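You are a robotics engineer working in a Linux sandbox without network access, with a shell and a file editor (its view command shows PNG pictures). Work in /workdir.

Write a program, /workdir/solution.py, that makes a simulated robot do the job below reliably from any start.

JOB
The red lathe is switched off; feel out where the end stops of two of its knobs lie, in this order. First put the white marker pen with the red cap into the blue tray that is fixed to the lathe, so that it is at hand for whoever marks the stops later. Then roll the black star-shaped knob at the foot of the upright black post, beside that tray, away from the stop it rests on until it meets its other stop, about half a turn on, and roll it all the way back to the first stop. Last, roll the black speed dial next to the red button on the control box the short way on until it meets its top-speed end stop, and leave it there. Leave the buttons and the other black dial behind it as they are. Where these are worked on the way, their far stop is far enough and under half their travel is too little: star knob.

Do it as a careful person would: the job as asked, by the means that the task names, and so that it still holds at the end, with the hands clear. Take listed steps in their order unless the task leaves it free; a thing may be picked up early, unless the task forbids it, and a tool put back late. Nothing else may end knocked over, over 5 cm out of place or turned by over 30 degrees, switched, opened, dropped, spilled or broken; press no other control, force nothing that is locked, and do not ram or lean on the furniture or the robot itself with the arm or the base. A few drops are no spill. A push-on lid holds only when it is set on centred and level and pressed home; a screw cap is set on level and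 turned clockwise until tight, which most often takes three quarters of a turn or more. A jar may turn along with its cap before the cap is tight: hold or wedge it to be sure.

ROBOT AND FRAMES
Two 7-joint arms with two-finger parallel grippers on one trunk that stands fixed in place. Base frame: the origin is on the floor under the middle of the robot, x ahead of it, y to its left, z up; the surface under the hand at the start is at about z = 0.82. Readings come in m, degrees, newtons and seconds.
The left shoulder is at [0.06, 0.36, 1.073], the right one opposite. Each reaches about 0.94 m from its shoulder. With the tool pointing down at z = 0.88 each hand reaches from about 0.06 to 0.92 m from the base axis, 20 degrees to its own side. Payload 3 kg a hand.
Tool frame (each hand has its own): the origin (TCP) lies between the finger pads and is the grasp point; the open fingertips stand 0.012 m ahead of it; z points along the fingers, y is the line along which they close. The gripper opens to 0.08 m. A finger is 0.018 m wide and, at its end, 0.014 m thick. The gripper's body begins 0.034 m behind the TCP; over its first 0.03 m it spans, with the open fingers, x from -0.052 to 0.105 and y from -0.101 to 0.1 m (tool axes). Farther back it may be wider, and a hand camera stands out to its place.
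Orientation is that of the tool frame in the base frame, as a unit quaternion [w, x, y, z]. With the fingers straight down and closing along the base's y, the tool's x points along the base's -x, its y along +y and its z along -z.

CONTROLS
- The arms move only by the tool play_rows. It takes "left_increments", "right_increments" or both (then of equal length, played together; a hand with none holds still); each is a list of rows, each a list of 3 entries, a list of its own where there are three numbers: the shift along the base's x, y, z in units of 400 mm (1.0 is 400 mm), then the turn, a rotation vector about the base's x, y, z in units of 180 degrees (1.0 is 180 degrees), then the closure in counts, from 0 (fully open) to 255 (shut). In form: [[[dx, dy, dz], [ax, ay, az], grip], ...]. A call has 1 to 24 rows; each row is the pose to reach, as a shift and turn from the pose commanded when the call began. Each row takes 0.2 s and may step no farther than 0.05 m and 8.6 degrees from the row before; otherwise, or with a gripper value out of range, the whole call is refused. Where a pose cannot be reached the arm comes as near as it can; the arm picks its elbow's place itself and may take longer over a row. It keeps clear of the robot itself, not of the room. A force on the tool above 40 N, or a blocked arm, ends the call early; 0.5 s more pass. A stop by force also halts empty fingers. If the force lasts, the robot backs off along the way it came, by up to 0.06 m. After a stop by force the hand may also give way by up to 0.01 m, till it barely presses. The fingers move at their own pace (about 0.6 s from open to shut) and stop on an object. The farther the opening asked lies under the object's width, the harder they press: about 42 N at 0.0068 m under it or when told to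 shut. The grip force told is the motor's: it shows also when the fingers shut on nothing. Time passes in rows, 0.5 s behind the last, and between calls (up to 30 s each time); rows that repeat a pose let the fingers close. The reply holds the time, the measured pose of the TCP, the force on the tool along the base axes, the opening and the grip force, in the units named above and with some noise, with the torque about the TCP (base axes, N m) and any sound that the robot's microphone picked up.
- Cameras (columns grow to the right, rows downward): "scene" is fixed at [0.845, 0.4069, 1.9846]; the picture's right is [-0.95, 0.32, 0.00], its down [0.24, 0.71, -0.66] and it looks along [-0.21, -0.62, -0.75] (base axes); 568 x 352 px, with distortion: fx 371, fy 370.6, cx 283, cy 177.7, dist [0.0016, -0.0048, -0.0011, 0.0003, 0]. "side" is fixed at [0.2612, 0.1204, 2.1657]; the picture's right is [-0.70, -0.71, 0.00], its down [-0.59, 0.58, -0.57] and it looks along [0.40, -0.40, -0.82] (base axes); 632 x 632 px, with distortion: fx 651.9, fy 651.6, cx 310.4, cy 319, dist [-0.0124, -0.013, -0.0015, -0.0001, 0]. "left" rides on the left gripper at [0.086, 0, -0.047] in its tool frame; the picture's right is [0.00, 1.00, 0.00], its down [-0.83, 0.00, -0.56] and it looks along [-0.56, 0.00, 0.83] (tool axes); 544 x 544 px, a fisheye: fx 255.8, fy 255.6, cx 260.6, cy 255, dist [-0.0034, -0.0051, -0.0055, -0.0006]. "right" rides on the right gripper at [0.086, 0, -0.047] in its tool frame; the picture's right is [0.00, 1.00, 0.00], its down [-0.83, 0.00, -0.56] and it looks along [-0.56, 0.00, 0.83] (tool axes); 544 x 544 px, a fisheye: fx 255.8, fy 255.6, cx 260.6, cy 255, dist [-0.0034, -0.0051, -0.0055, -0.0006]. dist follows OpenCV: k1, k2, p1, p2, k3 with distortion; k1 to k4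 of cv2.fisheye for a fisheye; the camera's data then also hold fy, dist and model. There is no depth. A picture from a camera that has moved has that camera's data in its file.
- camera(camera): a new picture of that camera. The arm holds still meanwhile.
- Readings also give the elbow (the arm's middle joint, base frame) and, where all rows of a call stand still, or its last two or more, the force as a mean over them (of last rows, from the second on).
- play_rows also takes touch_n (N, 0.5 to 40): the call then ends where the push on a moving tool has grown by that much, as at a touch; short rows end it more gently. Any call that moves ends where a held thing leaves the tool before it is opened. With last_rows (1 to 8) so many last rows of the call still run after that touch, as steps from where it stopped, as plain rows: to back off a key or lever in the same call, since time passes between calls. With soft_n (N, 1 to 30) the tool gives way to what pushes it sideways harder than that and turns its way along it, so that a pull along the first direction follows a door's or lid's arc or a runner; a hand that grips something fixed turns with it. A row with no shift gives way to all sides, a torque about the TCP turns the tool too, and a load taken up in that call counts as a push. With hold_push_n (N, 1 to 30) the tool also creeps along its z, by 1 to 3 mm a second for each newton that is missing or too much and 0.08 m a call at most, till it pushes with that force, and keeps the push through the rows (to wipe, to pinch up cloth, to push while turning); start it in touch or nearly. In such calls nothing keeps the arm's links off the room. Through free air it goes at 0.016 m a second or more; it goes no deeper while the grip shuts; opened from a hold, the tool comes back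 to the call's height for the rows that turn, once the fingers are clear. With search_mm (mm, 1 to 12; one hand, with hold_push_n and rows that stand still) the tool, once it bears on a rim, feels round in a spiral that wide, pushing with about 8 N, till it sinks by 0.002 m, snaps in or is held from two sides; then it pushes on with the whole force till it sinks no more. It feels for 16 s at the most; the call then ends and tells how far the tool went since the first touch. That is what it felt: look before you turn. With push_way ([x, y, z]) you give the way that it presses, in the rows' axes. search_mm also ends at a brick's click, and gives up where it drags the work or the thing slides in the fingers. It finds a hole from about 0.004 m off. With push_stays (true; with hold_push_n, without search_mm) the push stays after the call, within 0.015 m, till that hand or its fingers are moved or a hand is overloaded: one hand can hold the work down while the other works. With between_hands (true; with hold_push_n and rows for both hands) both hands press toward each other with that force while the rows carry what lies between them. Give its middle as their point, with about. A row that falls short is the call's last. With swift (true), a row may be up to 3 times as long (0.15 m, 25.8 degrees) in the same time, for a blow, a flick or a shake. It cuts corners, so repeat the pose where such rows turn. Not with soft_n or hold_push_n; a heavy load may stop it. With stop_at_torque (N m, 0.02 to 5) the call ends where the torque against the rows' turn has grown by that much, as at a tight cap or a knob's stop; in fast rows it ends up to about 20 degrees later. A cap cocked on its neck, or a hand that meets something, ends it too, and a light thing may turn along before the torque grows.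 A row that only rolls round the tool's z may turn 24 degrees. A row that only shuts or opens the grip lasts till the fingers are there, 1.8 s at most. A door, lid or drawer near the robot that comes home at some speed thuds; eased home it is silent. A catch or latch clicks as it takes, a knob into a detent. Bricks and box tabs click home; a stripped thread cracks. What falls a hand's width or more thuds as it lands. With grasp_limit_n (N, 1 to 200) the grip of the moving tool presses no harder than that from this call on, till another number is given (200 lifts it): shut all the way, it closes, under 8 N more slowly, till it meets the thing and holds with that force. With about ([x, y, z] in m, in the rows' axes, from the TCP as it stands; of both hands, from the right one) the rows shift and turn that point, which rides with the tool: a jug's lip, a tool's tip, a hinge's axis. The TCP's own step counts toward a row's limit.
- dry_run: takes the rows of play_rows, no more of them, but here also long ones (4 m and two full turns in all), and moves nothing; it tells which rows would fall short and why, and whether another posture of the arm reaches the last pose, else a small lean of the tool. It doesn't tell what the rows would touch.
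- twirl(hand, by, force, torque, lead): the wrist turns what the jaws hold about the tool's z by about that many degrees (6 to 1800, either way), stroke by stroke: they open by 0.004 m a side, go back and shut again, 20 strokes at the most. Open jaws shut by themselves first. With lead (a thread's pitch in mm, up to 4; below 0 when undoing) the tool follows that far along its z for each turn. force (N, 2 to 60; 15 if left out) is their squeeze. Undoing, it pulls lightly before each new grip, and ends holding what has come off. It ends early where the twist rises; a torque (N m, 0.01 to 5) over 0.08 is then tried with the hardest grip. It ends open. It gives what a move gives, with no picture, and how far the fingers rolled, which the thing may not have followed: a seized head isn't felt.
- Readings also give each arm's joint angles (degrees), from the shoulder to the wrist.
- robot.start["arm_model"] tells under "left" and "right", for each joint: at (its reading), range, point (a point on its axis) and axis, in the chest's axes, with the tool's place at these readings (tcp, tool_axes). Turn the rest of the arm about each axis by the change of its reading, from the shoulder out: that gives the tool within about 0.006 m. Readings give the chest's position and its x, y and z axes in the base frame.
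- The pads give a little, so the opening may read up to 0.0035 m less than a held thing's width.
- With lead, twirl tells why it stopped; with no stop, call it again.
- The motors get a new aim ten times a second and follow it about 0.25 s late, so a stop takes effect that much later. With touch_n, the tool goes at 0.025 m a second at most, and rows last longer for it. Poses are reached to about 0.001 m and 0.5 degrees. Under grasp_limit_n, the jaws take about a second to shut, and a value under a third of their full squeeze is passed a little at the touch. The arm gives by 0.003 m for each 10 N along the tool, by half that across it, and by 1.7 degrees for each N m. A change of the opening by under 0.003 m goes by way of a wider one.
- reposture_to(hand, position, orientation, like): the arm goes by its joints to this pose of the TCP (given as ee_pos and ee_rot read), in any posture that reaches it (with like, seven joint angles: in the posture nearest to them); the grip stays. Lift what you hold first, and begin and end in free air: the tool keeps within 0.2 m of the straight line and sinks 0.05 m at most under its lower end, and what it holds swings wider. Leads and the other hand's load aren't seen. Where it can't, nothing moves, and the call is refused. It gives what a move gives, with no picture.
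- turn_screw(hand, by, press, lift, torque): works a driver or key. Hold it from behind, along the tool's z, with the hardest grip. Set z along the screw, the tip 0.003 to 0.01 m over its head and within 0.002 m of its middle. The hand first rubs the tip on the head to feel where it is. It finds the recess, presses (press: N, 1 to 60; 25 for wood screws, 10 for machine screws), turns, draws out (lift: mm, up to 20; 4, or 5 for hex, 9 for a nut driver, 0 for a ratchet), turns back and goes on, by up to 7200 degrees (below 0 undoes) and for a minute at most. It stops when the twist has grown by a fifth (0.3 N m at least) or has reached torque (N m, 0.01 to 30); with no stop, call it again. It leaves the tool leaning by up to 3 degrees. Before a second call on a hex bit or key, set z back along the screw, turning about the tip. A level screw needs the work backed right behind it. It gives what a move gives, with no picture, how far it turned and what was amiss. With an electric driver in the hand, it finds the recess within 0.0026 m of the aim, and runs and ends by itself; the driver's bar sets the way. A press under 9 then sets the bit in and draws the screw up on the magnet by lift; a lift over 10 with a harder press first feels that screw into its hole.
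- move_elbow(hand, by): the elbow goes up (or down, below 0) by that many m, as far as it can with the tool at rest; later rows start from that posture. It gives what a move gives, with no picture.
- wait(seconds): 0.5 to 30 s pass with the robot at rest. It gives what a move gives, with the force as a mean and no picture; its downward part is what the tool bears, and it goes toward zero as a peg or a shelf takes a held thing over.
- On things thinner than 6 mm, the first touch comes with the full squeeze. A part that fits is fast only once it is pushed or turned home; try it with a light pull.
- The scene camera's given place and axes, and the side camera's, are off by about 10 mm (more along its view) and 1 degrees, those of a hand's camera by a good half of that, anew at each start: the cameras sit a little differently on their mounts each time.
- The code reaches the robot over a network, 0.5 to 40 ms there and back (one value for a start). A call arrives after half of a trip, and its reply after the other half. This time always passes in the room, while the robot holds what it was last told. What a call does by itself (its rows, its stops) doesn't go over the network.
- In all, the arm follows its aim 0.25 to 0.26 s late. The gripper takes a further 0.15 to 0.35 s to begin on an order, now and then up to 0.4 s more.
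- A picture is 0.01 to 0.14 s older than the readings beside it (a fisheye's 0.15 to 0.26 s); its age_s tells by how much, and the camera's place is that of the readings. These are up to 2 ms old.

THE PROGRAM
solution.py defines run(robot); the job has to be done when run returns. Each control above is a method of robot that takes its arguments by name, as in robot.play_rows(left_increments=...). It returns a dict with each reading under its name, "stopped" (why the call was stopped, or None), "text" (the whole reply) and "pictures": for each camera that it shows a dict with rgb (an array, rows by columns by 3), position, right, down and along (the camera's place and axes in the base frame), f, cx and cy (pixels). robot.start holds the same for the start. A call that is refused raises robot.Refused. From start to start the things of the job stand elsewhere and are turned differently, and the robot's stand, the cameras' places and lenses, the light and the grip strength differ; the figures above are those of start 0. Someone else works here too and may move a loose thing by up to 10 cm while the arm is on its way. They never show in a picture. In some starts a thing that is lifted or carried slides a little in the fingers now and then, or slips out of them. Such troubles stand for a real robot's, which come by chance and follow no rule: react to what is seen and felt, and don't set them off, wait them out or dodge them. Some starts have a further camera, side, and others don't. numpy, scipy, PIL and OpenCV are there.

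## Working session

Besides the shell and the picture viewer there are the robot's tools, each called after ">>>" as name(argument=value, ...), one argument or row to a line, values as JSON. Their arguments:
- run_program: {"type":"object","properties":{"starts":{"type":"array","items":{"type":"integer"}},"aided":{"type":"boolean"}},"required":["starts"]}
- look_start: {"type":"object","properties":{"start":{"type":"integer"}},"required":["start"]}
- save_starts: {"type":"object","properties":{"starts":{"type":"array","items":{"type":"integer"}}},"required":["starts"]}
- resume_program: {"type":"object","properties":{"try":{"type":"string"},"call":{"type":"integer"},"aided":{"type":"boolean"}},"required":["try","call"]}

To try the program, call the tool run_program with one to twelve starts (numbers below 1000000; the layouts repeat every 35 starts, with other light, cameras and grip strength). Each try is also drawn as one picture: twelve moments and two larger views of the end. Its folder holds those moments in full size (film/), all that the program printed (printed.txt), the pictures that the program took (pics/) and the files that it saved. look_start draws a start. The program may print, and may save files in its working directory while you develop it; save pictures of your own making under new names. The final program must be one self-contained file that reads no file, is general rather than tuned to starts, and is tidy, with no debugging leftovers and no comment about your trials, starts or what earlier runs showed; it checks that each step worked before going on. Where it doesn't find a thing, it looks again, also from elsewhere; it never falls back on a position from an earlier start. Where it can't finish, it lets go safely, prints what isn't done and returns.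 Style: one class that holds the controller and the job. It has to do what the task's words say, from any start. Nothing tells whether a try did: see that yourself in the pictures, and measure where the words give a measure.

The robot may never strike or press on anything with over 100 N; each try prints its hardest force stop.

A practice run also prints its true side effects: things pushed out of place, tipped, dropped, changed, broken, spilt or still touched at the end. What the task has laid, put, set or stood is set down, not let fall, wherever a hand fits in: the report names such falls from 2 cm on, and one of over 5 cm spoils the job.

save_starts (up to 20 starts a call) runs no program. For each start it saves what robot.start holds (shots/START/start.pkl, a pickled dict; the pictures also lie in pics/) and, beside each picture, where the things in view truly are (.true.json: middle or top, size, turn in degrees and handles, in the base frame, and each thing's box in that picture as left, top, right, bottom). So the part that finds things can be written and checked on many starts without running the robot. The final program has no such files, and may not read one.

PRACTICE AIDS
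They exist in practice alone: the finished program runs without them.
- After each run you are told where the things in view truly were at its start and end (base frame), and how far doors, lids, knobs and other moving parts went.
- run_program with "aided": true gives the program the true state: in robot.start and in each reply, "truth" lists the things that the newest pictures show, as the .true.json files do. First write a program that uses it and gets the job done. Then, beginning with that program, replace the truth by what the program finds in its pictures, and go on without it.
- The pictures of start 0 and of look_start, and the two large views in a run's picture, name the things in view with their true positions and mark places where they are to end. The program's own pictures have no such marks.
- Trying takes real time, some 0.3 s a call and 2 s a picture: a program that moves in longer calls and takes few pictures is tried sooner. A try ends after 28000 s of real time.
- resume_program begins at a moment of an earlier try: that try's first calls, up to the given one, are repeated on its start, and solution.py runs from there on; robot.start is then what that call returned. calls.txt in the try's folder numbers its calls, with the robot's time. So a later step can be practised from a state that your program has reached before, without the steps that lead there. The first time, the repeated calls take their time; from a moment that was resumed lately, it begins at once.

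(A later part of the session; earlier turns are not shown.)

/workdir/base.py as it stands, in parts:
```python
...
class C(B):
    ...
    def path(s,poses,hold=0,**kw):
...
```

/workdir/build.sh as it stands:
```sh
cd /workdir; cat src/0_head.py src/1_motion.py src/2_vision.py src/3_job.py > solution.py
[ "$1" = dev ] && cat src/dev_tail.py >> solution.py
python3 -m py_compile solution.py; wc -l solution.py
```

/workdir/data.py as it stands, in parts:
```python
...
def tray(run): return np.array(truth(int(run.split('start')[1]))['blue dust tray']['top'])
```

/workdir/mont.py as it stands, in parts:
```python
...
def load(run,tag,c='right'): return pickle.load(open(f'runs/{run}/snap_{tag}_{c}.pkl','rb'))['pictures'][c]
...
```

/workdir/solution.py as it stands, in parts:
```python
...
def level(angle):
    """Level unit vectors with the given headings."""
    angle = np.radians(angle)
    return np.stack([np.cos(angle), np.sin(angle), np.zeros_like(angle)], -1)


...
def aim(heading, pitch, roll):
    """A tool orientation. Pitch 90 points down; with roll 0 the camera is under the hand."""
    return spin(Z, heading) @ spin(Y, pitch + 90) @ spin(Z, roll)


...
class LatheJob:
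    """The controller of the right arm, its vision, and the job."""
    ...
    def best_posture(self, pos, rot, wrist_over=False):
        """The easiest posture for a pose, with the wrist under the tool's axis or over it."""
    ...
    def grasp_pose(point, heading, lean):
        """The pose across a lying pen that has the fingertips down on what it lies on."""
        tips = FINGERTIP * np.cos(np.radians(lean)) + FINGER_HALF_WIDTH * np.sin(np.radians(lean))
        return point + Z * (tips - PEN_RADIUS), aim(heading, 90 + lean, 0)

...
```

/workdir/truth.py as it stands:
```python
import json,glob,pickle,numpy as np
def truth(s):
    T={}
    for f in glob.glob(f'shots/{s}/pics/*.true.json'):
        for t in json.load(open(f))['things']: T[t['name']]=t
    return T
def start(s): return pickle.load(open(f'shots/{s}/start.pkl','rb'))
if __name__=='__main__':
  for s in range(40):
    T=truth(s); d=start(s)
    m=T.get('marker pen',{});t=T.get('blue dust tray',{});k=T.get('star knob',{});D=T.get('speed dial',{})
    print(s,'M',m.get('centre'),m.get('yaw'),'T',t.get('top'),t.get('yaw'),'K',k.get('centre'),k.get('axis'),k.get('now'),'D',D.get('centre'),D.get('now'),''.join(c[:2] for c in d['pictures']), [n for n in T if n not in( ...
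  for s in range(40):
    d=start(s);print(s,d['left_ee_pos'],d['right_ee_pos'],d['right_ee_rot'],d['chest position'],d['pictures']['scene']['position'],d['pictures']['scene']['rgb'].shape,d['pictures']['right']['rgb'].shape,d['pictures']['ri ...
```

```bash
cd /workdir; grep -v search_pen runs/024_start31/log.txt | sed -n '22,200p' | cut -c1-210 | grep -E "#|STOP|camera" | head -70
```

```text
20 camera ['look', 'find_pen'] ([0.287, -0.142, 0.829], -88.0, [0.82, 0.838])
  # see_pen (array([ 0.2882, -0.1423,  0.8289]), array([ 0.0313, -0.9995,  0.    ]))
  # choose_grasp (np.float64(-88.20743440689519), np.float64(0.0))
24 camera ['look', 'reach_pen'] ([0.287, -0.142, 0.829], -88.0, [0.82, 0.838])
  # see_pen (array([ 0.2882, -0.1423,  0.8289]), array([ 0.0341, -0.9994,  0.    ]))
27 camera ['look', 'reach_pen'] ([0.287, -0.142, 0.829], -88.0, [0.82, 0.838])
  # see_pen (array([ 0.2885, -0.1431,  0.8289]), array([ 0.0279, -0.9996,  0.    ]))
  # reach_pen True
  # pick_pen True
  ### attempt 0
32 camera ['look', 'see_hold'] ([0.286, -0.143, 0.89], -88.0, [0.881, 0.899])
  # pen_in_hand (array([0.0001, 0.    , 0.0033]), array([-0.9999, -0.    , -0.0127]), np.float32(0.7307234))
  # see_hold (array([0.0001, 0.    , 0.0033]), np.float64(0.7276708457878271))
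35 camera ['look', 'see_hold'] ([0.287, -0.142, 0.905], -88.0, [0.896, 0.914])
  # pen_in_hand (array([0.0002, 0.    , 0.0026]), array([-1.    , -0.    , -0.0096]), np.float32(0.734196))
  # see_hold (array([0.0002, 0.    , 0.0026]), np.float64(0.5519961504097353))
38 play ['line', 'line'] 62.5 [0.2889, -0.1434, 0.8329] F [0.7, 0.8, 0.6] M [0.02, -0.02, -0.01] 0.0156 29.9 ey -0.1425 [180.0, 235.0] STOP stopped in row 9 (right hand): the force on the tool changed by as muc
  # put_pen_back None
  # carry_pen False
44 camera ['look', 'find_pen'] ([0.287, -0.142, 0.829], -88.0, [0.82, 0.838])
  # see_pen (array([ 0.2886, -0.1425,  0.8289]), array([ 0.0284, -0.9996,  0.    ]))
  # lies_in_tray False
  # choose_grasp (np.float64(-88.3731478560773), np.float64(0.0))
48 camera ['look', 'reach_pen'] ([0.287, -0.142, 0.829], -88.0, [0.82, 0.838])
  # see_pen (array([ 0.2887, -0.1427,  0.8289]), array([ 0.0309, -0.9995,  0.    ]))
51 camera ['look', 'reach_pen'] ([0.298, -0.077, 0.829], -86.0, [0.82, 0.838])
  # see_pen (array([ 0.2995, -0.078 ,  0.8289]), array([ 0.064 , -0.9979,  0.    ]))
  # choose_grasp (np.float64(-86.32938848737248), np.float64(0.0))
56 camera ['look', 'reach_pen'] ([0.298, -0.077, 0.829], -86.0, [0.82, 0.838])
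  # see_pen (array([ 0.299 , -0.0776,  0.8289]), array([ 0.0693, -0.9976,  0.    ]))
59 camera ['look', 'reach_pen'] ([0.298, -0.077, 0.829], -86.0, [0.82, 0.838])
  # see_pen (array([ 0.2988, -0.0783,  0.8289]), array([ 0.0636, -0.998 ,  0.    ]))
  # reach_pen True
  # pick_pen True
  ### attempt 1
64 camera ['look', 'see_hold'] ([0.296, -0.077, 0.889], -86.0, [0.879, 0.898])
  # pen_in_hand (array([0.0005, 0.    , 0.0029]), array([-0.9999, -0.    , -0.0142]), np.float32(0.74077517))
  # see_hold (array([0.0005, 0.    , 0.0029]), np.float64(0.8152749429746962))
68 camera ['look', 'see_hold'] ([0.796, -0.052, 1.021], -58.0, [1.009, 1.032])
  # pen_in_hand (array([0.001 , 0.    , 0.0025]), array([-0.9999, -0.    , -0.0114]), np.float32(0.7617104))
  # see_hold (array([0.001 , 0.    , 0.0025]), np.float64(0.654600256331463))
72 camera ['look', 'see_hold'] ([0.288, -0.142, 0.905], -88.0, [0.896, 0.915])
  # pen_in_hand (array([0.0005, 0.    , 0.0029]), array([-0.9999, -0.    , -0.0147]), np.float32(0.7297303))
  # see_hold (array([0.0005, 0.    , 0.0029]), np.float64(0.844190850757542))
75 play ['line', 'line'] 123.0 [0.2888, -0.1432, 0.8327] F [0.2, 0.2, -0.5] M [-0.03, -0.04, 0.02] 0.0158 29.5 ey -0.1432 [180.0, 235.0] STOP stopped in row 9 (right hand): the force on the tool changed by as m
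  # put_pen_back None
  # carry_pen False
81 camera ['look', 'find_pen'] ([0.287, -0.142, 0.829], -88.0, [0.82, 0.838])
  # see_pen (array([ 0.2886, -0.1422,  0.8289]), array([ 0.0294, -0.9996,  0.    ]))
  # lies_in_tray False
  # choose_grasp (np.float64(-88.31580341900982), np.float64(0.0))
85 camera ['look', 'reach_pen'] ([0.287, -0.142, 0.829], -88.0, [0.82, 0.838])
  # see_pen (array([ 0.2883, -0.1421,  0.8289]), array([ 0.0325, -0.9995,  0.    ]))
88 camera ['look', 'reach_pen'] ([0.287, -0.142, 0.829], -88.0, [0.82, 0.838])
  # see_pen (array([ 0.2883, -0.143 ,  0.8289]), array([ 0.0331, -0.9995,  0.    ]))
  # reach_pen True
  # pick_pen True
  ### attempt 2
  ### DROP at [ 0.2888 -0.1609  0.8925]
95 camera ['look', 'see_hold'] ([0.287, -0.14, 0.829], -88.0, [0.82, 0.838])
  # pen_in_hand (array([0.0199, 0.    , 0.0653]), array([-0.8977, -0.    , -0.4405]), np.float32(0.7198151))
  # see_hold RAISED Trouble("the pen isn't in the fingers")
  # carry_pen RAISED Trouble("the pen isn't in the fingers")
101 camera ['look', 'find_pen'] ([0.287, -0.14, 0.829], -88.0, [0.82, 0.838])
  # see_pen (array([ 0.2886, -0.1399,  0.8289]), array([ 0.0318, -0.9995,  0.    ]))
  # lies_in_tray False
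  # choose_grasp (np.float64(91.82471765265677), np.float64(0.0))
  # reach_pen RAISED Trouble('the place [ 0.287 -0.1    0.929] is out of reach')
  # pick_pen RAISED Trouble('the place [ 0.287 -0.1    0.929] is out of reach')
```

```bash
cd /workdir; for s in 32 34 1; do echo == $s; awk '/attempt 3/{f=1} f' runs/024_start$s/log.txt | grep -v search_pen | cut -c1-230 | grep -E "#|STOP|camera|grip" | head -40; done
```

```text
== 32
  ### attempt 3
109 camera ['look', 'see_hold'] ([0.393, -0.334, 0.889], 150.0, [0.88, 0.898])
  # pen_in_hand (array([0.0177, 0.    , 0.0032]), array([ 1.    ,  0.    , -0.0051]), np.float32(0.6111767))
  # see_hold (array([0.0177, 0.    , 0.0032]), np.float64(-0.294923267119259))
  ### share 0.1
  ### DROP at [ 0.6181 -0.1235  1.0269]
116 camera ['look', 'see_hold'] ([0.576, -0.161, 0.845], 158.0, [0.814, 0.876])
  # pen_in_hand (array([-0.0348, -0.    ,  0.0534]), array([ 0.7373,  0.    , -0.6756]), np.float32(0.15934663))
  # see_hold RAISED Trouble("the pen isn't in the fingers")
  # carry_pen RAISED Trouble("the pen isn't in the fingers")
122 camera ['look', 'find_pen'] ([0.576, -0.161, 0.845], 158.0, [0.814, 0.876])
  # see_pen (array([ 0.5714, -0.1617,  0.8537]), array([-0.8914,  0.3583,  0.2775]))
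  # lies_in_tray False
  # choose_grasp (np.float64(338.1012349921739), np.float64(0.0))
126 camera ['look', 'reach_pen'] ([0.576, -0.161, 0.845], 158.0, [0.814, 0.876])
  # see_pen (array([ 0.5764, -0.1615,  0.8454]), array([-0.8906,  0.3666,  0.2694]))
129 camera ['look', 'reach_pen'] ([0.576, -0.161, 0.845], 158.0, [0.814, 0.876])
  # see_pen (array([ 0.5825, -0.1638,  0.8401]), array([-0.8964,  0.3678,  0.2474]))
  # choose_grasp (np.float64(337.69054338594196), np.float64(0.0))
134 camera ['look', 'reach_pen'] ([0.576, -0.161, 0.845], 158.0, [0.814, 0.876])
  # see_pen (array([ 0.5766, -0.1617,  0.8444]), array([-0.8926,  0.3659,  0.2635]))
137 camera ['look', 'reach_pen'] ([0.576, -0.161, 0.845], 158.0, [0.814, 0.876])
  # see_pen (array([ 0.5817, -0.1636,  0.8411]), array([-0.8958,  0.3674,  0.2502]))
  # choose_grasp (np.float64(337.6965701667242), np.float64(0.0))
142 camera ['look', 'reach_pen'] ([0.576, -0.161, 0.845], 158.0, [0.814, 0.876])
  # see_pen (array([ 0.5768, -0.1611,  0.8447]), array([-0.8934,  0.3652,  0.2617]))
145 camera ['look', 'reach_pen'] ([0.576, -0.161, 0.845], 158.0, [0.814, 0.876])
  # see_pen (array([ 0.5806, -0.1631,  0.8424]), array([-0.8954,  0.3649,  0.2553]))
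146 play ['line', 'line'] 225.1 [0.5762, -0.1629, 0.8731] F [0.7, 0.6, 0.5] M [0.01, 0.01, 0.0] 0.0399 0.1 ey -0.1784 [180.0, 235.0] STOP stopped in row 2 (right hand): the force on the tool changed by as much as was asked; the co
  # reach_pen False
  # pick_pen False
152 camera ['look', 'find_pen'] ([0.579, -0.161, 0.845], 157.0, [0.814, 0.875])
  # see_pen (array([ 0.5731, -0.1615,  0.855 ]), array([-0.8885,  0.366 ,  0.2768]))
  # lies_in_tray False
  # choose_grasp (np.float64(337.61234248132183), np.float64(0.0))
156 camera ['look', 'reach_pen'] ([0.579, -0.161, 0.845], 157.0, [0.814, 0.875])
  # see_pen (array([ 0.5782, -0.161 ,  0.8483]), array([-0.8832,  0.3735,  0.2836]))
159 camera ['look', 'reach_pen'] ([0.579, -0.161, 0.845], 157.0, [0.814, 0.875])
  # see_pen (array([ 0.5866, -0.164 ,  0.8391]), array([-0.8929,  0.3802,  0.2411]))
  # choose_grasp (np.float64(336.9333236440568), np.float64(0.0))
== 34
  ### attempt 3
106 camera ['look', 'see_hold'] ([0.454, -0.07, 0.888], -65.0, [0.878, 0.897])
  # pen_in_hand (array([-0.0184, -0.    ,  0.0041]), array([-0.9999, -0.    , -0.0124]), np.float32(0.6900639))
  # see_hold (array([-0.0184, -0.    ,  0.0041]), np.float64(0.7080407304157177))
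  ### share 0
  ### DROP at [ 0.5975 -0.1305  1.0285]
113 camera ['look', 'see_hold'] ([0.562, -0.157, 0.83], -72.0, [0.816, 0.843])
  # pen_in_hand (array([-0.2156,  0.    ,  0.1963]), array([ 0.7325,  0.    , -0.6808]), np.float32(0.23962389))
  # see_hold RAISED Trouble("the pen isn't in the fingers")
  # carry_pen RAISED Trouble("the pen isn't in the fingers")
119 camera ['look', 'find_pen'] ([0.562, -0.157, 0.83], -72.0, [0.816, 0.843])
  # see_pen (array([ 0.5647, -0.1559,  0.8289]), array([ 0.3247, -0.9458,  0.    ]))
  # lies_in_tray False
  # choose_grasp (np.float64(-71.05443684802357), np.float64(0.0))
123 camera ['look', 'reach_pen'] ([0.562, -0.157, 0.83], -72.0, [0.816, 0.843])
  # see_pen (array([ 0.5634, -0.1574,  0.8289]), array([ 0.3186, -0.9479,  0.    ]))
126 camera ['look', 'reach_pen'] ([0.562, -0.157, 0.83], -72.0, [0.816, 0.843])
  # see_pen (array([ 0.5639, -0.1573,  0.8289]), array([ 0.3139, -0.9494,  0.    ]))
127 play ['line', 'line'] 204.0 [0.5646, -0.1573, 0.868] F [0.0, -0.4, 0.8] M [0.0, -0.01, 0.0] 0.0402 0.1 ey -0.1691 [180.0, 235.0] STOP stopped in row 1 (right hand): the force on the tool changed by as much as was asked; the co
  # reach_pen False
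  # pick_pen False
133 camera ['look', 'find_pen'] ([0.562, -0.157, 0.83], -72.0, [0.816, 0.843])
  # see_pen (array([ 0.5645, -0.1559,  0.8289]), array([ 0.3174, -0.9483,  0.    ]))
  # lies_in_tray False
  # choose_grasp (np.float64(-71.49644652843337), np.float64(0.0))
137 camera ['look', 'reach_pen'] ([0.562, -0.157, 0.83], -72.0, [0.816, 0.843])
  # see_pen (array([ 0.5635, -0.1575,  0.8289]), array([ 0.3215, -0.9469,  0.    ]))
140 camera ['look', 'reach_pen'] ([0.562, -0.157, 0.83], -72.0, [0.816, 0.843])
  # see_pen (array([ 0.5636, -0.1577,  0.8289]), array([ 0.3247, -0.9458,  0.    ]))
141 play ['line', 'line'] 224.8 [0.5647, -0.1573, 0.8682] F [0.3, -0.2, 1.5] M [-0.01, 0.04, 0.01] 0.0402 0.1 ey -0.1703 [180.0, 235.0] STOP stopped in row 1 (right hand): the force on the tool changed by as much as was asked; the
  # reach_pen False
  # pick_pen False
147 camera ['look', 'find_pen'] ([0.562, -0.157, 0.83], -72.0, [0.816, 0.843])
  # see_pen (array([ 0.5648, -0.1561,  0.8289]), array([ 0.3199, -0.9474,  0.    ]))
  # lies_in_tray False
== 1
  ### attempt 3
113 camera ['look', 'see_hold'] ([0.317, -0.117, 0.89], -30.0, [0.877, 0.904])
  # pen_in_hand (array([-0.0177, -0.    ,  0.0024]), array([-1.    , -0.    , -0.0065]), np.float32(0.71311235))
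  # see_hold (array([-0.0177, -0.    ,  0.0024]), np.float64(0.3743772808381891))
  ### share 0
  ### DROP at [ 0.5967 -0.0804  1.0287]
120 camera ['look', 'see_hold'] ([0.597, -0.099, 0.83], -58.0, [0.817, 0.843])
  # pen_in_hand (array([-0.061 , -0.    ,  0.0603]), array([ 0.7635,  0.    , -0.6458]), np.float32(0.2544609))
  # see_hold RAISED Trouble("the pen isn't in the fingers")
  # carry_pen RAISED Trouble("the pen isn't in the fingers")
126 camera ['look', 'find_pen'] ([0.597, -0.099, 0.83], -58.0, [0.817, 0.843])
  # see_pen (array([ 0.599 , -0.098 ,  0.8291]), array([ 0.522 , -0.8529,  0.    ]))
  # lies_in_tray False
  # choose_grasp (np.float64(-58.53110463446287), np.float64(0.0))
130 camera ['look', 'reach_pen'] ([0.597, -0.099, 0.83], -58.0, [0.817, 0.843])
  # see_pen (array([ 0.5979, -0.0999,  0.8291]), array([ 0.5344, -0.8452,  0.    ]))
133 camera ['look', 'reach_pen'] ([0.597, -0.099, 0.83], -58.0, [0.817, 0.843])
  # see_pen (array([ 0.5987, -0.1002,  0.8291]), array([ 0.5369, -0.8436,  0.    ]))
134 play ['line', 'line'] 207.9 [0.5987, -0.0996, 0.8569] F [0.4, -0.2, 0.4] M [0.02, -0.02, 0.01] 0.0399 0.2 ey -0.1505 [180.0, 235.0] STOP stopped in row 2 (right hand): the force on the tool changed by as much as was asked; the
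  # reach_pen False
  # pick_pen False
140 camera ['look', 'find_pen'] ([0.597, -0.099, 0.83], -58.0, [0.817, 0.843])
  # see_pen (array([ 0.5993, -0.0979,  0.8291]), array([ 0.5205, -0.8539,  0.    ]))
  # lies_in_tray False
  # choose_grasp (np.float64(-58.6336863967746), np.float64(0.0))
144 camera ['look', 'reach_pen'] ([0.597, -0.099, 0.83], -58.0, [0.817, 0.843])
  # see_pen (array([ 0.5981, -0.0996,  0.8291]), array([ 0.5331, -0.8461,  0.    ]))
147 camera ['look', 'reach_pen'] ([0.597, -0.099, 0.83], -58.0, [0.817, 0.843])
  # see_pen (array([ 0.5985, -0.1003,  0.8291]), array([ 0.5367, -0.8438,  0.    ]))
148 play ['line', 'line'] 230.4 [0.5986, -0.1, 0.8571] F [-0.1, -0.1, 0.2] M [0.02, -0.01, 0.01] 0.0399 0.7 ey -0.1534 [180.0, 235.0] STOP stopped in row 2 (right hand): the force on the tool changed by as much as was asked; the c
  # reach_pen False
  # pick_pen False
154 camera ['look', 'find_pen'] ([0.597, -0.099, 0.83], -58.0, [0.817, 0.843])
  # see_pen (array([ 0.5991, -0.0981,  0.8291]), array([ 0.5255, -0.8508,  0.    ]))
  # lies_in_tray False
```

```bash
cd /workdir; awk '/attempt 3/{f=1} f' runs/024_start32/log.txt | grep STOP | cut -c1-260; cat fake.py | head -40; python3 - <<'EOF'
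import glob,re
for f in sorted(glob.glob('runs/*/log.txt')):
    last=None
    for l in open(f):
        m=re.search(r"camera \['look', '(pick_pen|reach_pen|find_pen)'\] \(\[([-\d.]+), ([-\d.]+), ([-\d.]+)\], ([-\d.]+)",l)
        if 'DROP' in l or 'put_pen_back' in l: last=None
        if m:
            p=[float(m.group(i)) for i in (2,3,4,5)]
            if last and abs(p[0]-last[0])+abs(p[1]-last[1])>0.02: print(f,last,p)
            last=p
EOF
```

```text
146 play ['line', 'line'] 225.1 [0.5762, -0.1629, 0.8731] F [0.7, 0.6, 0.5] M [0.01, 0.01, 0.0] 0.0399 0.1 ey -0.1784 [180.0, 235.0] STOP stopped in row 2 (right hand): the force on the tool changed by as much as was asked; the commanded pose now lies on the r
"""kinematic stand-in for the robot, to check postures and paths offline"""
import numpy as np, json, sys, importlib.util
from truth import *
from scipy.spatial.transform import Rotation
class Fake:
    class Refused(Exception): pass
    def __init__(s,n,mod):
        s.start=start(n); s.start['truth']=list(truth(n).values()); s.r=dict(s.start); s.j=mod.LatheJob(s); s.q=s.j.joints(); s.log=[]; s.t=0
        s.p,s.R=s.j.pos,s.j.rot
    def out(s):
        x,y,z,w=Rotation.from_matrix(s.R).as_quat()
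        s.r=dict(s.r); s.r.update({'right_ee_pos':s.p.tolist(),'right_ee_rot':[w,x,y,z],'right_joint angles':s.q.tolist(),'right_elbow':s.j.chain(s.q)[2].round(3).tolist(),'right_opening':0.016}); return s.r
    def reposture_to(s,hand,position,orientation,like):
        q=np.array(like)
        for t in np.linspace(0,1,15): s.log.append(s.q+(q-s.q)*t)
        s.q=q; s.p=np.array(position); w,x,y,z=orientation; s.R=Rotation.from_quat([x,y,z,w]).as_matrix(); s.t+=1; return s.out()
    def play_rows(s,right_increments=None,**k):
        if right_increments:
            p,R=s.p,s.R
            for r in right_increments[2::3]+right_increments[-1:]:
                s.p=p+np.array(r[0])*.4; s.R=Rotation.from_rotvec(np.array(r[1])*np.pi).as_matrix()@R
                s.q,c=s.j.posture(s.p,s.R,s.q)
                if c>10: print('ROW STRAIN',c,s.p,s.q.round())
        return s.out()
    def wait(s,seconds): return s.out()
    def camera(s,camera): return {'truth':[],'pictures':{'right':s.start['pictures']['right']}}
if __name__=='__main__':
    import solution,os,time
    for n in map(int,sys.argv[1:]):
        f=Fake(n,solution); os.chdir('/tmp'); t=time.time(); solution.run(f); os.chdir('/workdir')
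        print('min elbow',min(f.j.chain(q)[2][1] for q in f.log),'repostures',f.t,'cpu',time.time()-t)
runs/013_start2/log.txt [0.323, 0.032, 0.829, 70.0] [0.376, 0.112, 0.829, 69.0]
runs/023_start21/log.txt [0.422, -0.175, 0.829, 167.0] [0.357, -0.203, 0.829, 169.0]
runs/023_start25/log.txt [0.386, -0.13, 0.829, 21.0] [0.403, -0.201, 0.829, 16.0]
runs/023_start29/log.txt [0.392, -0.355, 0.829, -4.0] [0.36, -0.423, 0.829, -11.0]
runs/024_start1/log.txt [0.316, -0.119, 0.829, -30.0] [0.333, -0.049, 0.829, -25.0]
runs/024_start3/log.txt [0.362, -0.116, 0.829, -123.0] [0.352, -0.042, 0.829, -126.0]
runs/024_start3/log.txt [0.352, -0.042, 0.829, -126.0] [0.459, -0.047, 0.83, -152.0]
runs/024_start30/log.txt [0.362, -0.022, 0.829, 86.0] [0.381, 0.066, 0.829, 85.0]
runs/024_start31/log.txt [0.287, -0.142, 0.829, -88.0] [0.298, -0.077, 0.829, -86.0]
```

```bash
cd /workdir; python3 - <<'EOF'
import glob,json,pickle
rows=[]
for d in sorted(glob.glob('shots/*'),key=lambda s:int(s.split('/')[1])):
    st=pickle.load(open(d+'/start.pkl','rb'))
    pen=None;tray=None
    for f in glob.glob(d+'/pics/*.true.json'):
        j=json.load(open(f)); j=j if isinstance(j,list) else j.get('things',j)
        for t in j:
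            if t['name']=='marker pen': pen=t
            if 'tray' in t['name']: tray=t
    print(d.split('/')[1], pen and (pen['centre'],pen['yaw']), tray and (tray.get('top') or tray.get('centre')), st['chest position'], end=' | ' if int(d.split('/')[1])%2==0 else '\n')
EOF
```

```text
0 ([0.328, -0.349, 0.829], 92.0) [0.798, -0.05, 0.968] [0.0001, -0.0001, 1.0729] | 1 ([0.316, -0.119, 0.829], -30.0) [0.798, 0.0, 0.968] [-0.0001, -0.0001, 1.073]
2 ([0.323, 0.032, 0.829], 70.0) [0.798, -0.05, 0.968] [0.0, -0.0001, 1.073] | 3 ([0.363, -0.116, 0.829], -123.0) [0.798, -0.05, 0.968] [-0.0002, 0.0001, 1.073]
4 ([0.47, -0.246, 0.829], 96.0) [0.798, -0.05, 0.968] [0.0001, 0.0001, 1.0731] | 5 ([0.317, -0.042, 0.829], -170.0) [0.798, -0.05, 0.968] [-0.0, -0.0002, 1.073]
6 ([0.411, -0.268, 0.829], -29.0) [0.798, -0.05, 0.968] [0.0001, 0.0001, 1.0731] | 7 ([0.377, 0.009, 0.829], -87.0) [0.798, -0.05, 0.968] [-0.0, -0.0001, 1.073]
8 ([0.372, -0.154, 0.829], -65.0) [0.798, -0.05, 0.968] [-0.0002, -0.0, 1.0731] | 9 ([0.338, -0.335, 0.829], -135.0) [0.798, -0.05, 0.968] [0.0001, -0.0, 1.073]
10 ([0.323, -0.301, 0.829], -49.0) [0.798, -0.05, 0.968] [-0.0, -0.0, 1.0729] | 11 ([0.429, -0.102, 0.829], -55.0) [0.798, -0.05, 0.968] [0.0, -0.0001, 1.0731]
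12 ([0.369, -0.318, 0.829], 132.0) [0.798, -0.15, 0.968] [-0.0, -0.0001, 1.0729] | 13 ([0.339, -0.209, 0.829], 117.0) [0.798, -0.15, 0.968] [-0.0, 0.0, 1.0729]
14 ([0.471, -0.322, 0.829], -93.0) [0.798, -0.1, 0.968] [-0.0001, 0.0001, 1.0731] | 15 ([0.318, -0.128, 0.829], 85.0) [0.798, -0.05, 0.968] [-0.0, -0.0, 1.0729]
16 ([0.434, -0.048, 0.829], -80.0) [0.798, -0.1, 0.968] [-0.0001, -0.0, 1.073] | 17 ([0.279, -0.116, 0.829], 101.0) [0.798, -0.1, 0.968] [-0.0001, -0.0002, 1.0729]
18 ([0.409, -0.065, 0.829], -177.0) [0.798, -0.05, 0.968] [-0.0001, 0.0001, 1.073] | 19 ([0.329, -0.207, 0.829], 157.0) [0.798, -0.05, 0.968] [0.0, -0.0001, 1.0728]
20 ([0.302, 0.008, 0.829], 14.0) [0.798, -0.05, 0.968] [-0.0002, -0.0, 1.0729] | 21 ([0.422, -0.175, 0.829], 167.0) [0.798, -0.05, 0.968] [0.0, 0.0001, 1.073]
22 ([0.42, -0.346, 0.829], -78.0) [0.798, -0.05, 0.968] [0.0001, 0.0001, 1.073] | 23 ([0.396, -0.182, 0.829], -150.0) [0.798, -0.05, 0.968] [0.0001, -0.0, 1.0731]
24 ([0.341, -0.247, 0.829], 67.0) [0.798, -0.05, 0.968] [-0.0, -0.0001, 1.0731] | 25 ([0.386, -0.13, 0.829], 21.0) [0.798, -0.05, 0.968] [0.0001, 0.0, 1.073]
26 ([0.353, -0.323, 0.829], -40.0) [0.798, -0.1, 0.968] [-0.0, 0.0001, 1.0729] | 27 ([0.38, -0.31, 0.829], -163.0) [0.798, -0.05, 0.968] [-0.0001, 0.0001, 1.0731]
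28 ([0.363, -0.015, 0.829], 59.0) [0.798, -0.1, 0.968] [0.0, 0.0002, 1.073] | 29 ([0.392, -0.355, 0.829], -4.0) [0.798, -0.05, 0.968] [0.0, 0.0, 1.073]
30 ([0.362, -0.022, 0.829], 86.0) [0.798, -0.05, 0.968] [-0.0, 0.0001, 1.0729] | 31 ([0.287, -0.142, 0.829], -88.0) [0.798, -0.05, 0.968] [-0.0001, -0.0001, 1.073]
32 ([0.392, -0.332, 0.829], 149.0) [0.798, -0.05, 0.968] [0.0002, 0.0, 1.073] | 33 ([0.411, -0.235, 0.829], -134.0) [0.798, -0.1, 0.968] [-0.0001, 0.0001, 1.0729]
34 ([0.454, -0.068, 0.829], -67.0) [0.798, -0.05, 0.968] [-0.0, -0.0001, 1.073] | 35 ([0.328, -0.349, 0.829], 92.0) [0.798, -0.05, 0.968] [-0.0001, 0.0, 1.0729]
36 ([0.316, -0.119, 0.829], -30.0) [0.798, 0.0, 0.968] [0.0001, -0.0, 1.073] | 37 ([0.323, 0.032, 0.829], 70.0) [0.798, -0.05, 0.968] [-0.0001, -0.0, 1.0729]
38 ([0.363, -0.116, 0.829], -123.0) [0.798, -0.05, 0.968] [-0.0001, -0.0001, 1.073] | 39 ([0.47, -0.246, 0.829], 96.0) [0.798, -0.05, 0.968] [0.0001, -0.0001, 1.073]
```

```bash
cd /workdir; sh build.sh >/dev/null; cat > /tmp/sweep.py <<'EOF'
import sys,pickle,time,numpy as np
sys.path.insert(0,'/workdir')
import solution as S
class R: pass
r=R(); r.start=pickle.load(open('/workdir/shots/0/start.pkl','rb'))
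j=S.LatheJob(r); j.tray=np.array([0.798,-0.05,0.968])
j.reading=dict(r.start); j.reading['right_joint angles']=j.best_posture(np.array([0.42,-0.15,1.17]),S.aim(0,90,0))[0]
for x in (0.2,0.24,0.28,0.35,0.5):
  for y in (-0.46,-0.3,-0.15,0,0.14):
    out=[]
    for h in range(0,180,30):
        m=np.array([x,y,0.8284]); best=[]
        for hd in (h,h+180):
            for lean in (0,10,20):
                g=j.best_posture(*j.grasp_pose(m,hd,lean))[1]
                v=j.best_posture(m+S.Z*0.1+S.level(hd)*0.04,S.aim(hd,90+lean,0))[1]
                best.append((max(g,v)+0.1*lean,g,v,hd,lean))
                if best[-1][0]<1: break
        b=min(best); out.append(f"{b[3]:3d}/{b[4]:2d}:{b[1]:4.1f},{b[2]:4.1f}")
    print(x,y,' | '.join(out),flush=True)
EOF
time python3 /tmp/sweep.py
```

```text
0.2 -0.46   0/20:132.1, 3.1 |  30/20:777.1,34.1 | 240/20:39.0,168.4 | 270/20:42.5, 2.6 | 300/20:62.0, 1.5 | 330/20:36.0, 1.4
0.2 -0.3   0/20:318.2, 2.2 |  30/20:533.1,120.5 | 240/20:245.5,493.7 |  90/20:1443.8,356.5 | 300/10:26.4,1128.9 | 330/20:776.1, 9.9
0.2 -0.15   0/20: 3.4, 0.1 |  30/20: 4.8,22.3 |  60/20: 7.3,20.6 |  90/20: 8.5,24.7 | 120/20:12.1,37.3 | 330/20: 7.7, 0.3
0.2 0   0/20: 0.1, 5.2 |  30/20: 0.1, 0.2 |  60/20: 0.1, 0.1 |  90/20: 0.1, 0.2 | 120/20: 0.2, 3.1 | 150/20: 0.1, 7.4
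0.2 0.14   0/ 0: 0.2, 0.1 |  30/ 0: 0.2, 0.1 |  60/ 0: 0.2, 0.1 |  90/ 0: 0.2, 0.2 | 120/ 0: 0.2, 0.2 | 330/ 0: 0.2, 0.2
0.24 -0.46   0/20: 3.1, 0.2 |  30/20:131.8, 2.5 | 240/20:39.1,30.0 | 270/20:15.8, 1.1 | 300/20: 2.1, 0.1 | 330/20: 1.8, 0.1
0.24 -0.3   0/20: 3.8, 0.2 |  30/ 0:20.8,105.6 | 240/20:52.3,69.1 |  90/20:348.7,56.2 | 300/10:36.9,179.4 | 330/20:38.8, 1.1
0.24 -0.15   0/20: 0.1, 0.1 |  30/10: 3.2, 0.2 |  60/10: 5.4, 2.5 |  90/20: 5.3,19.0 | 300/20: 3.6, 1.7 | 330/20: 0.1, 0.1
0.24 0   0/20: 0.1, 3.1 |  30/20: 0.1, 0.1 |  60/20: 0.1, 0.1 |  90/20: 0.1, 0.1 | 120/20: 0.1, 2.4 | 150/20: 0.1, 6.3
0.24 0.14   0/ 0: 0.2, 0.1 |  30/ 0: 0.2, 0.1 |  60/ 0: 0.2, 0.1 |  90/ 0: 0.2, 0.1 | 120/ 0: 0.2, 0.1 | 330/ 0: 0.2, 0.2
0.28 -0.46   0/20: 0.3, 0.1 |  30/10: 3.3, 1.1 |  60/10:23.9, 5.7 | 270/20: 0.9, 0.1 | 300/20: 0.2, 0.1 | 330/20: 0.1, 0.1
0.28 -0.3   0/20: 0.4, 0.1 |  30/10: 3.2, 0.1 |  60/10: 3.9, 0.5 |  90/20: 3.6, 4.3 | 300/20: 3.5, 1.1 | 330/20: 0.9, 0.1
0.28 -0.15   0/ 0: 0.6, 0.1 |  30/ 0: 0.6, 0.1 |  60/ 0: 0.7, 0.5 |  90/10: 0.4, 2.1 | 300/ 0: 0.7, 0.4 | 330/ 0: 0.6, 0.1
0.28 0   0/20: 0.1, 0.1 |  30/10: 0.1, 0.1 |  60/10: 0.1, 0.1 |  90/10: 0.1, 0.1 | 120/20: 0.1, 0.1 | 330/ 0: 0.1, 6.5
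0.28 0.14   0/ 0: 0.2, 0.1 |  30/ 0: 0.2, 0.1 |  60/ 0: 0.2, 0.1 |  90/ 0: 0.2, 0.1 | 120/ 0: 0.2, 0.1 | 330/ 0: 0.2, 0.1
0.35 -0.46   0/ 0: 0.1, 0.1 |  30/ 0: 0.2, 0.2 |  60/ 0: 0.3, 0.2 | 270/ 0: 0.1, 0.1 | 300/ 0: 0.1, 0.1 | 330/ 0: 0.1, 0.1
0.35 -0.3   0/ 0: 0.2, 0.1 |  30/ 0: 0.2, 0.1 |  60/ 0: 0.3, 0.2 |  90/ 0: 0.3, 0.2 | 300/ 0: 0.2, 0.1 | 330/ 0: 0.2, 0.1
0.35 -0.15   0/ 0: 0.1, 0.1 |  30/ 0: 0.1, 0.1 |  60/ 0: 0.1, 0.1 | 270/ 0: 0.2, 0.2 | 300/ 0: 0.1, 0.1 | 330/ 0: 0.1, 0.1
0.35 0   0/ 0: 0.1, 0.1 |  30/ 0: 0.1, 0.1 |  60/ 0: 0.1, 0.1 |  90/ 0: 0.1, 0.1 | 300/ 0: 0.2, 0.2 | 330/ 0: 0.1, 0.1
0.35 0.14   0/ 0: 0.2, 0.1 |  30/ 0: 0.2, 0.2 |  60/ 0: 0.2, 0.2 |  90/ 0: 0.2, 0.2 | 120/ 0: 0.2, 0.2 | 330/ 0: 0.2, 0.1
0.5 -0.46   0/ 0: 0.2, 0.1 |  30/ 0: 0.2, 0.1 | 240/ 0: 0.2, 0.2 | 270/ 0: 0.2, 0.1 | 300/ 0: 0.2, 0.1 | 330/ 0: 0.2, 0.1
0.5 -0.3   0/ 0: 0.1, 0.1 |  30/ 0: 0.1, 0.1 |  60/ 0: 0.2, 0.2 | 270/ 0: 0.1, 0.1 | 300/ 0: 0.1, 0.1 | 330/ 0: 0.1, 0.1
0.5 -0.15   0/ 0: 0.2, 0.1 |  30/ 0: 0.2, 0.1 |  60/ 0: 0.2, 0.1 | 270/ 0: 0.2, 0.2 | 300/ 0: 0.1, 0.1 | 330/ 0: 0.1, 0.1
0.5 0   0/ 0: 0.2, 0.1 |  30/ 0: 0.2, 0.2 |  60/ 0: 0.2, 0.1 |  90/ 0: 0.2, 0.1 | 300/ 0: 0.2, 0.2 | 330/ 0: 0.2, 0.1
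0.5 0.14   0/ 0: 0.2, 0.2 |  30/ 0: 0.2, 0.2 |  60/ 0: 0.2, 0.2 |  90/ 0: 0.2, 0.2 | 300/ 0: 0.2, 0.2 | 330/ 0: 0.2, 0.2
real	3m41.165s
user	3m30.254s
sys	0m0.157s
```

```bash
cd /workdir; python3 - <<'EOF'
import json,numpy as np
c=json.load(open('start0/pics/000_side.json')); print(c.keys())
P=np.array(c['position']);R=np.array([c['right'],c['down'],c['along']]).T
for px in [(550,482),(470,566),(440,600),(455,540),(330,290),(480,415)]:
    d=R@np.array([(px[0]-c['cx'])/c['f'],(px[1]-c['cy'])/c['f'],1]); print(px,(P+d*(0.82-P[2])/d[2]).round(3))
import pickle
st=pickle.load(open('shots/0/start.pkl','rb')); m=st['arm_model']['right']; print(np.array(m['range'])); print(np.array(m['point']))
EOF
```

```text
dict_keys(['position', 'right', 'down', 'along', 'f', 'cx', 'cy', 'fy', 'dist', 'model', 'age_s'])
(550, 482) [ 0.259 -0.597  0.82 ]
(470, 566) [ 0.273 -0.336  0.82 ]
(440, 600) [ 0.275 -0.244  0.82 ]
(455, 540) [ 0.326 -0.355  0.82 ]
(330, 290) [ 0.949 -0.628  0.82 ]
(480, 415) [ 0.46  -0.617  0.82 ]
[[-164.  164.]
 [ -99.   99.]
 [-164.  164.]
 [   6.  174.]
 [-164.  164.]
 [ -33.  179.]
 [-209.  119.]]
[[ 0.06   -0.36    0.    ]
 [ 0.06   -0.36    0.    ]
 [-0.0811 -0.3654  0.2827]
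 [-0.0077 -0.3577  0.3195]
 [ 0.2813 -0.3244  0.5834]
 [ 0.2813 -0.3244  0.5834]
 [ 0.3688 -0.3151  0.4764]]
```

View /workdir/runs/024_start31/film.png

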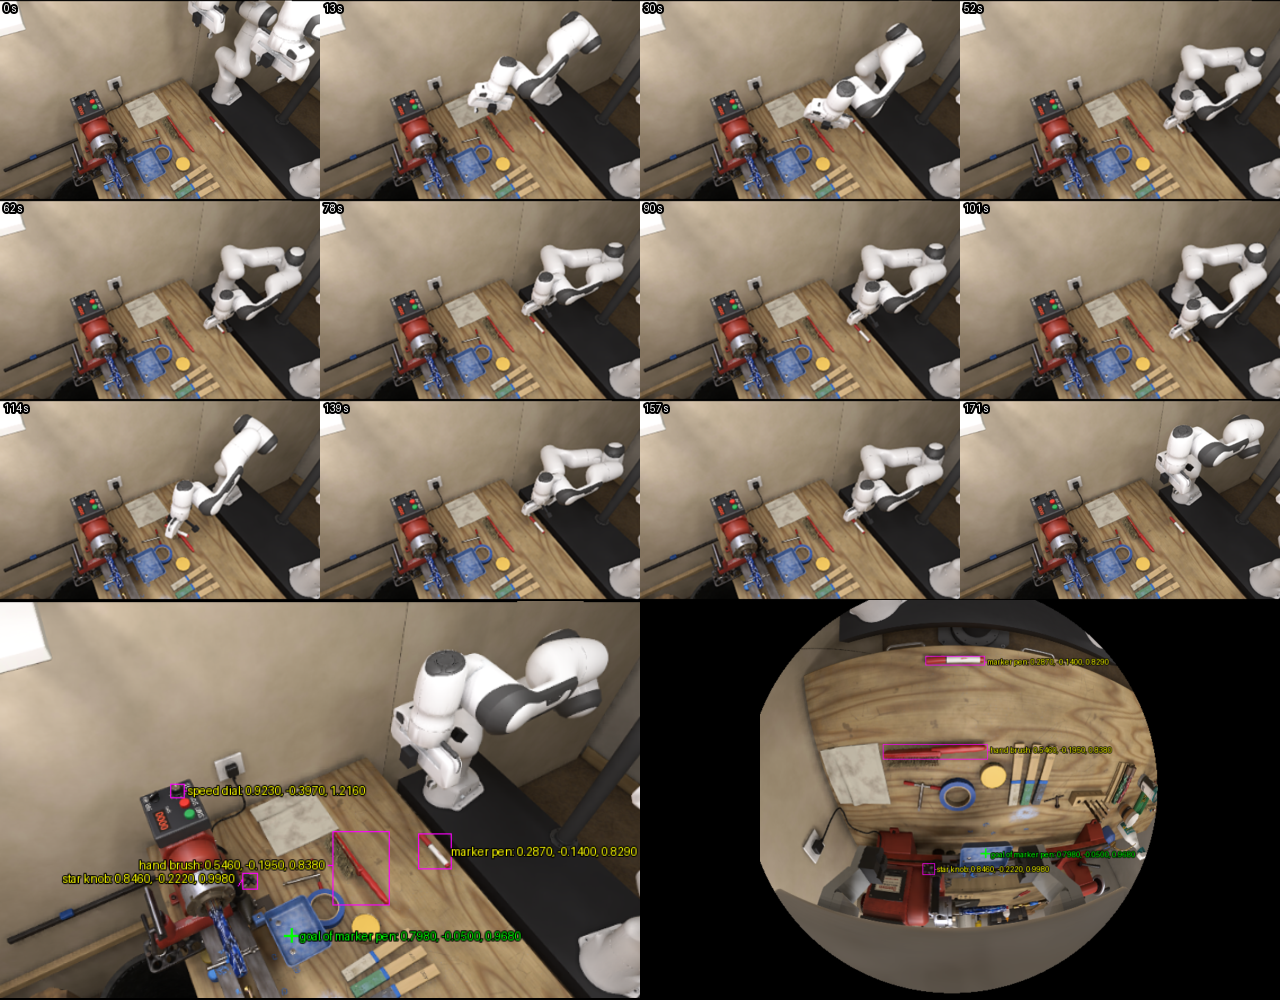

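```bash
cd /workdir; grep -n STOP runs/024_start32/log.txt | cut -c1-330; grep -n -i "40 N\|force on" runs/024_start32/calls.txt | cut -c1-250 | head; tail -25 runs/024_start30/log.txt | grep -v search_pen | cut -c1-200
```

```text
43:28 play ['line', 'line'] 45.7 [0.3917, -0.3339, 0.8326] F [-0.3, -0.2, 0.2] M [-0.01, 0.02, 0.0] 0.0403 0.1 ey -0.1439 [180.0, 235.0] STOP stopped in row 4 (right hand): the force on the tool passed its limit at 40 N (the readings are from after the stop); the commanded pose is now the measured one 
61:39 play ['line', 'line'] 60.0 [0.3922, -0.3326, 0.8334] F [0.4, -0.7, 0.1] M [0.02, 0.05, 0.0] 0.0157 26.8 ey -0.1498 [180.0, 235.0] STOP stopped in row 9 (right hand): the force on the tool changed by as much as was asked; the commanded pose now lies on the row's line, as far along as the tool got 
114:68 play ['line', 'line'] 107.2 [0.395, -0.3343, 0.8424] F [0.7, -0.7, -0.4] M [0.0, -0.02, 0.02] 0.0158 27.4 ey -0.1311 [180.0, 235.0] STOP stopped in row 8 (right hand): the force on the tool changed by as much as was asked; the commanded pose now lies on the row's line, as far along as the tool got 
145:84 play ['line', 'line'] 136.0 [0.3787, -0.3266, 0.8323] F [-2.4, 2.1, 5.9] M [-0.08, 0.08, -0.02] 0.0389 0.1 ey -0.1403 [180.0, 235.0] STOP stopped in row 4 (right hand): the force on the tool changed by as much as was asked; the commanded pose now lies on the row's line, as far along as the tool got 
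264:146 play ['line', 'line'] 225.1 [0.5762, -0.1629, 0.8731] F [0.7, 0.6, 0.5] M [0.01, 0.01, 0.0] 0.0399 0.1 ey -0.1784 [180.0, 235.0] STOP stopped in row 2 (right hand): the force on the tool changed by as much as was asked; the commanded pose now lies on the row's line, as far along as the tool got 
122 wait ['rest', 'stow_pen'] 195.2 [0.7878, -0.0363, 1.0241] F [0.5, -0.1, -0.5] M [-0.01, -0.01, -0.02] 0.0 22.1 ey -0.1762 [180.0, 235.0]  
123 play ['line', 'line'] 196.5 [0.7876, -0.0369, 1.0838] F [0.4, -0.3, -0.3] M [0.01, -0.01, 0.01] 0.0 23.0 ey -0.1899 [180.0, 235.0]  
124 play ['line', 'line'] 198.6 [0.7879, -0.0367, 1.0838] F [0.2, -0.2, 0.5] M [0.01, -0.01, 0.01] 0.0793 0.1 ey -0.1909 [180.0, 235.0]  
125 repo ['swing', 'travel'] 201.9 [0.4203, -0.1502, 1.1703] F [0.4, -0.1, 0.1] M [-0.02, 0.02, 0.0] 0.0793 0.1 ey -0.1716 [180.0, 235.0]  
126 wait ['rest', 'look'] 203.0 [0.4205, -0.1501, 1.1703] F [-1.1, -0.4, -0.1] M [0.0, 0.01, -0.01] 0.0793 0.0 ey -0.1687 [180.0, 235.0]  
127 camera ['look', 'find_pen'] ([0.757, -0.069, 1.002], -55.0, [0.992, 1.012])
  # see_pen None
128 repo ['swing', 'travel'] 206.9 [0.5796, -0.1503, 1.0998] F [-0.1, 0.2, 0.1] M [0.0, -0.03, 0.01] 0.0793 0.1 ey -0.2525 [180.0, 235.0]  
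129 wait ['rest', 'look'] 208.0 [0.5796, -0.1501, 1.1001] F [-0.3, 0.0, -0.2] M [0.0, 0.0, 0.02] 0.0793 0.0 ey -0.2525 [180.0, 235.0]  
130 camera ['look', 'find_pen'] ([0.757, -0.069, 1.002], -55.0, [0.992, 1.012])
  # see_pen (array([ 0.7914, -0.0734,  0.9937]), array([-0.4945, -0.7783,  0.3869]))
  # lies_in_tray False
  # choose_grasp RAISED Trouble('the pen lies too near the lathe for the hand')
  # reach_pen RAISED Trouble('the pen lies too near the lathe for the hand')
  # pick_pen RAISED Trouble('the pen lies too near the lathe for the hand')
131 play ['line', 'line'] 211.4 [0.5796, -0.1501, 1.1001] F [-0.4, -0.1, 0.8] M [0.01, -0.02, -0.02] 0.0793 0.1 ey -0.2525 [180.0, 235.0]  
132 play ['line', 'line'] 212.9 [0.5807, -0.1506, 1.1792] F [0.8, -0.6, -1.0] M [0.01, 0.02, 0.0] 0.0793 0.1 ey -0.2617 [180.0, 235.0]  
```

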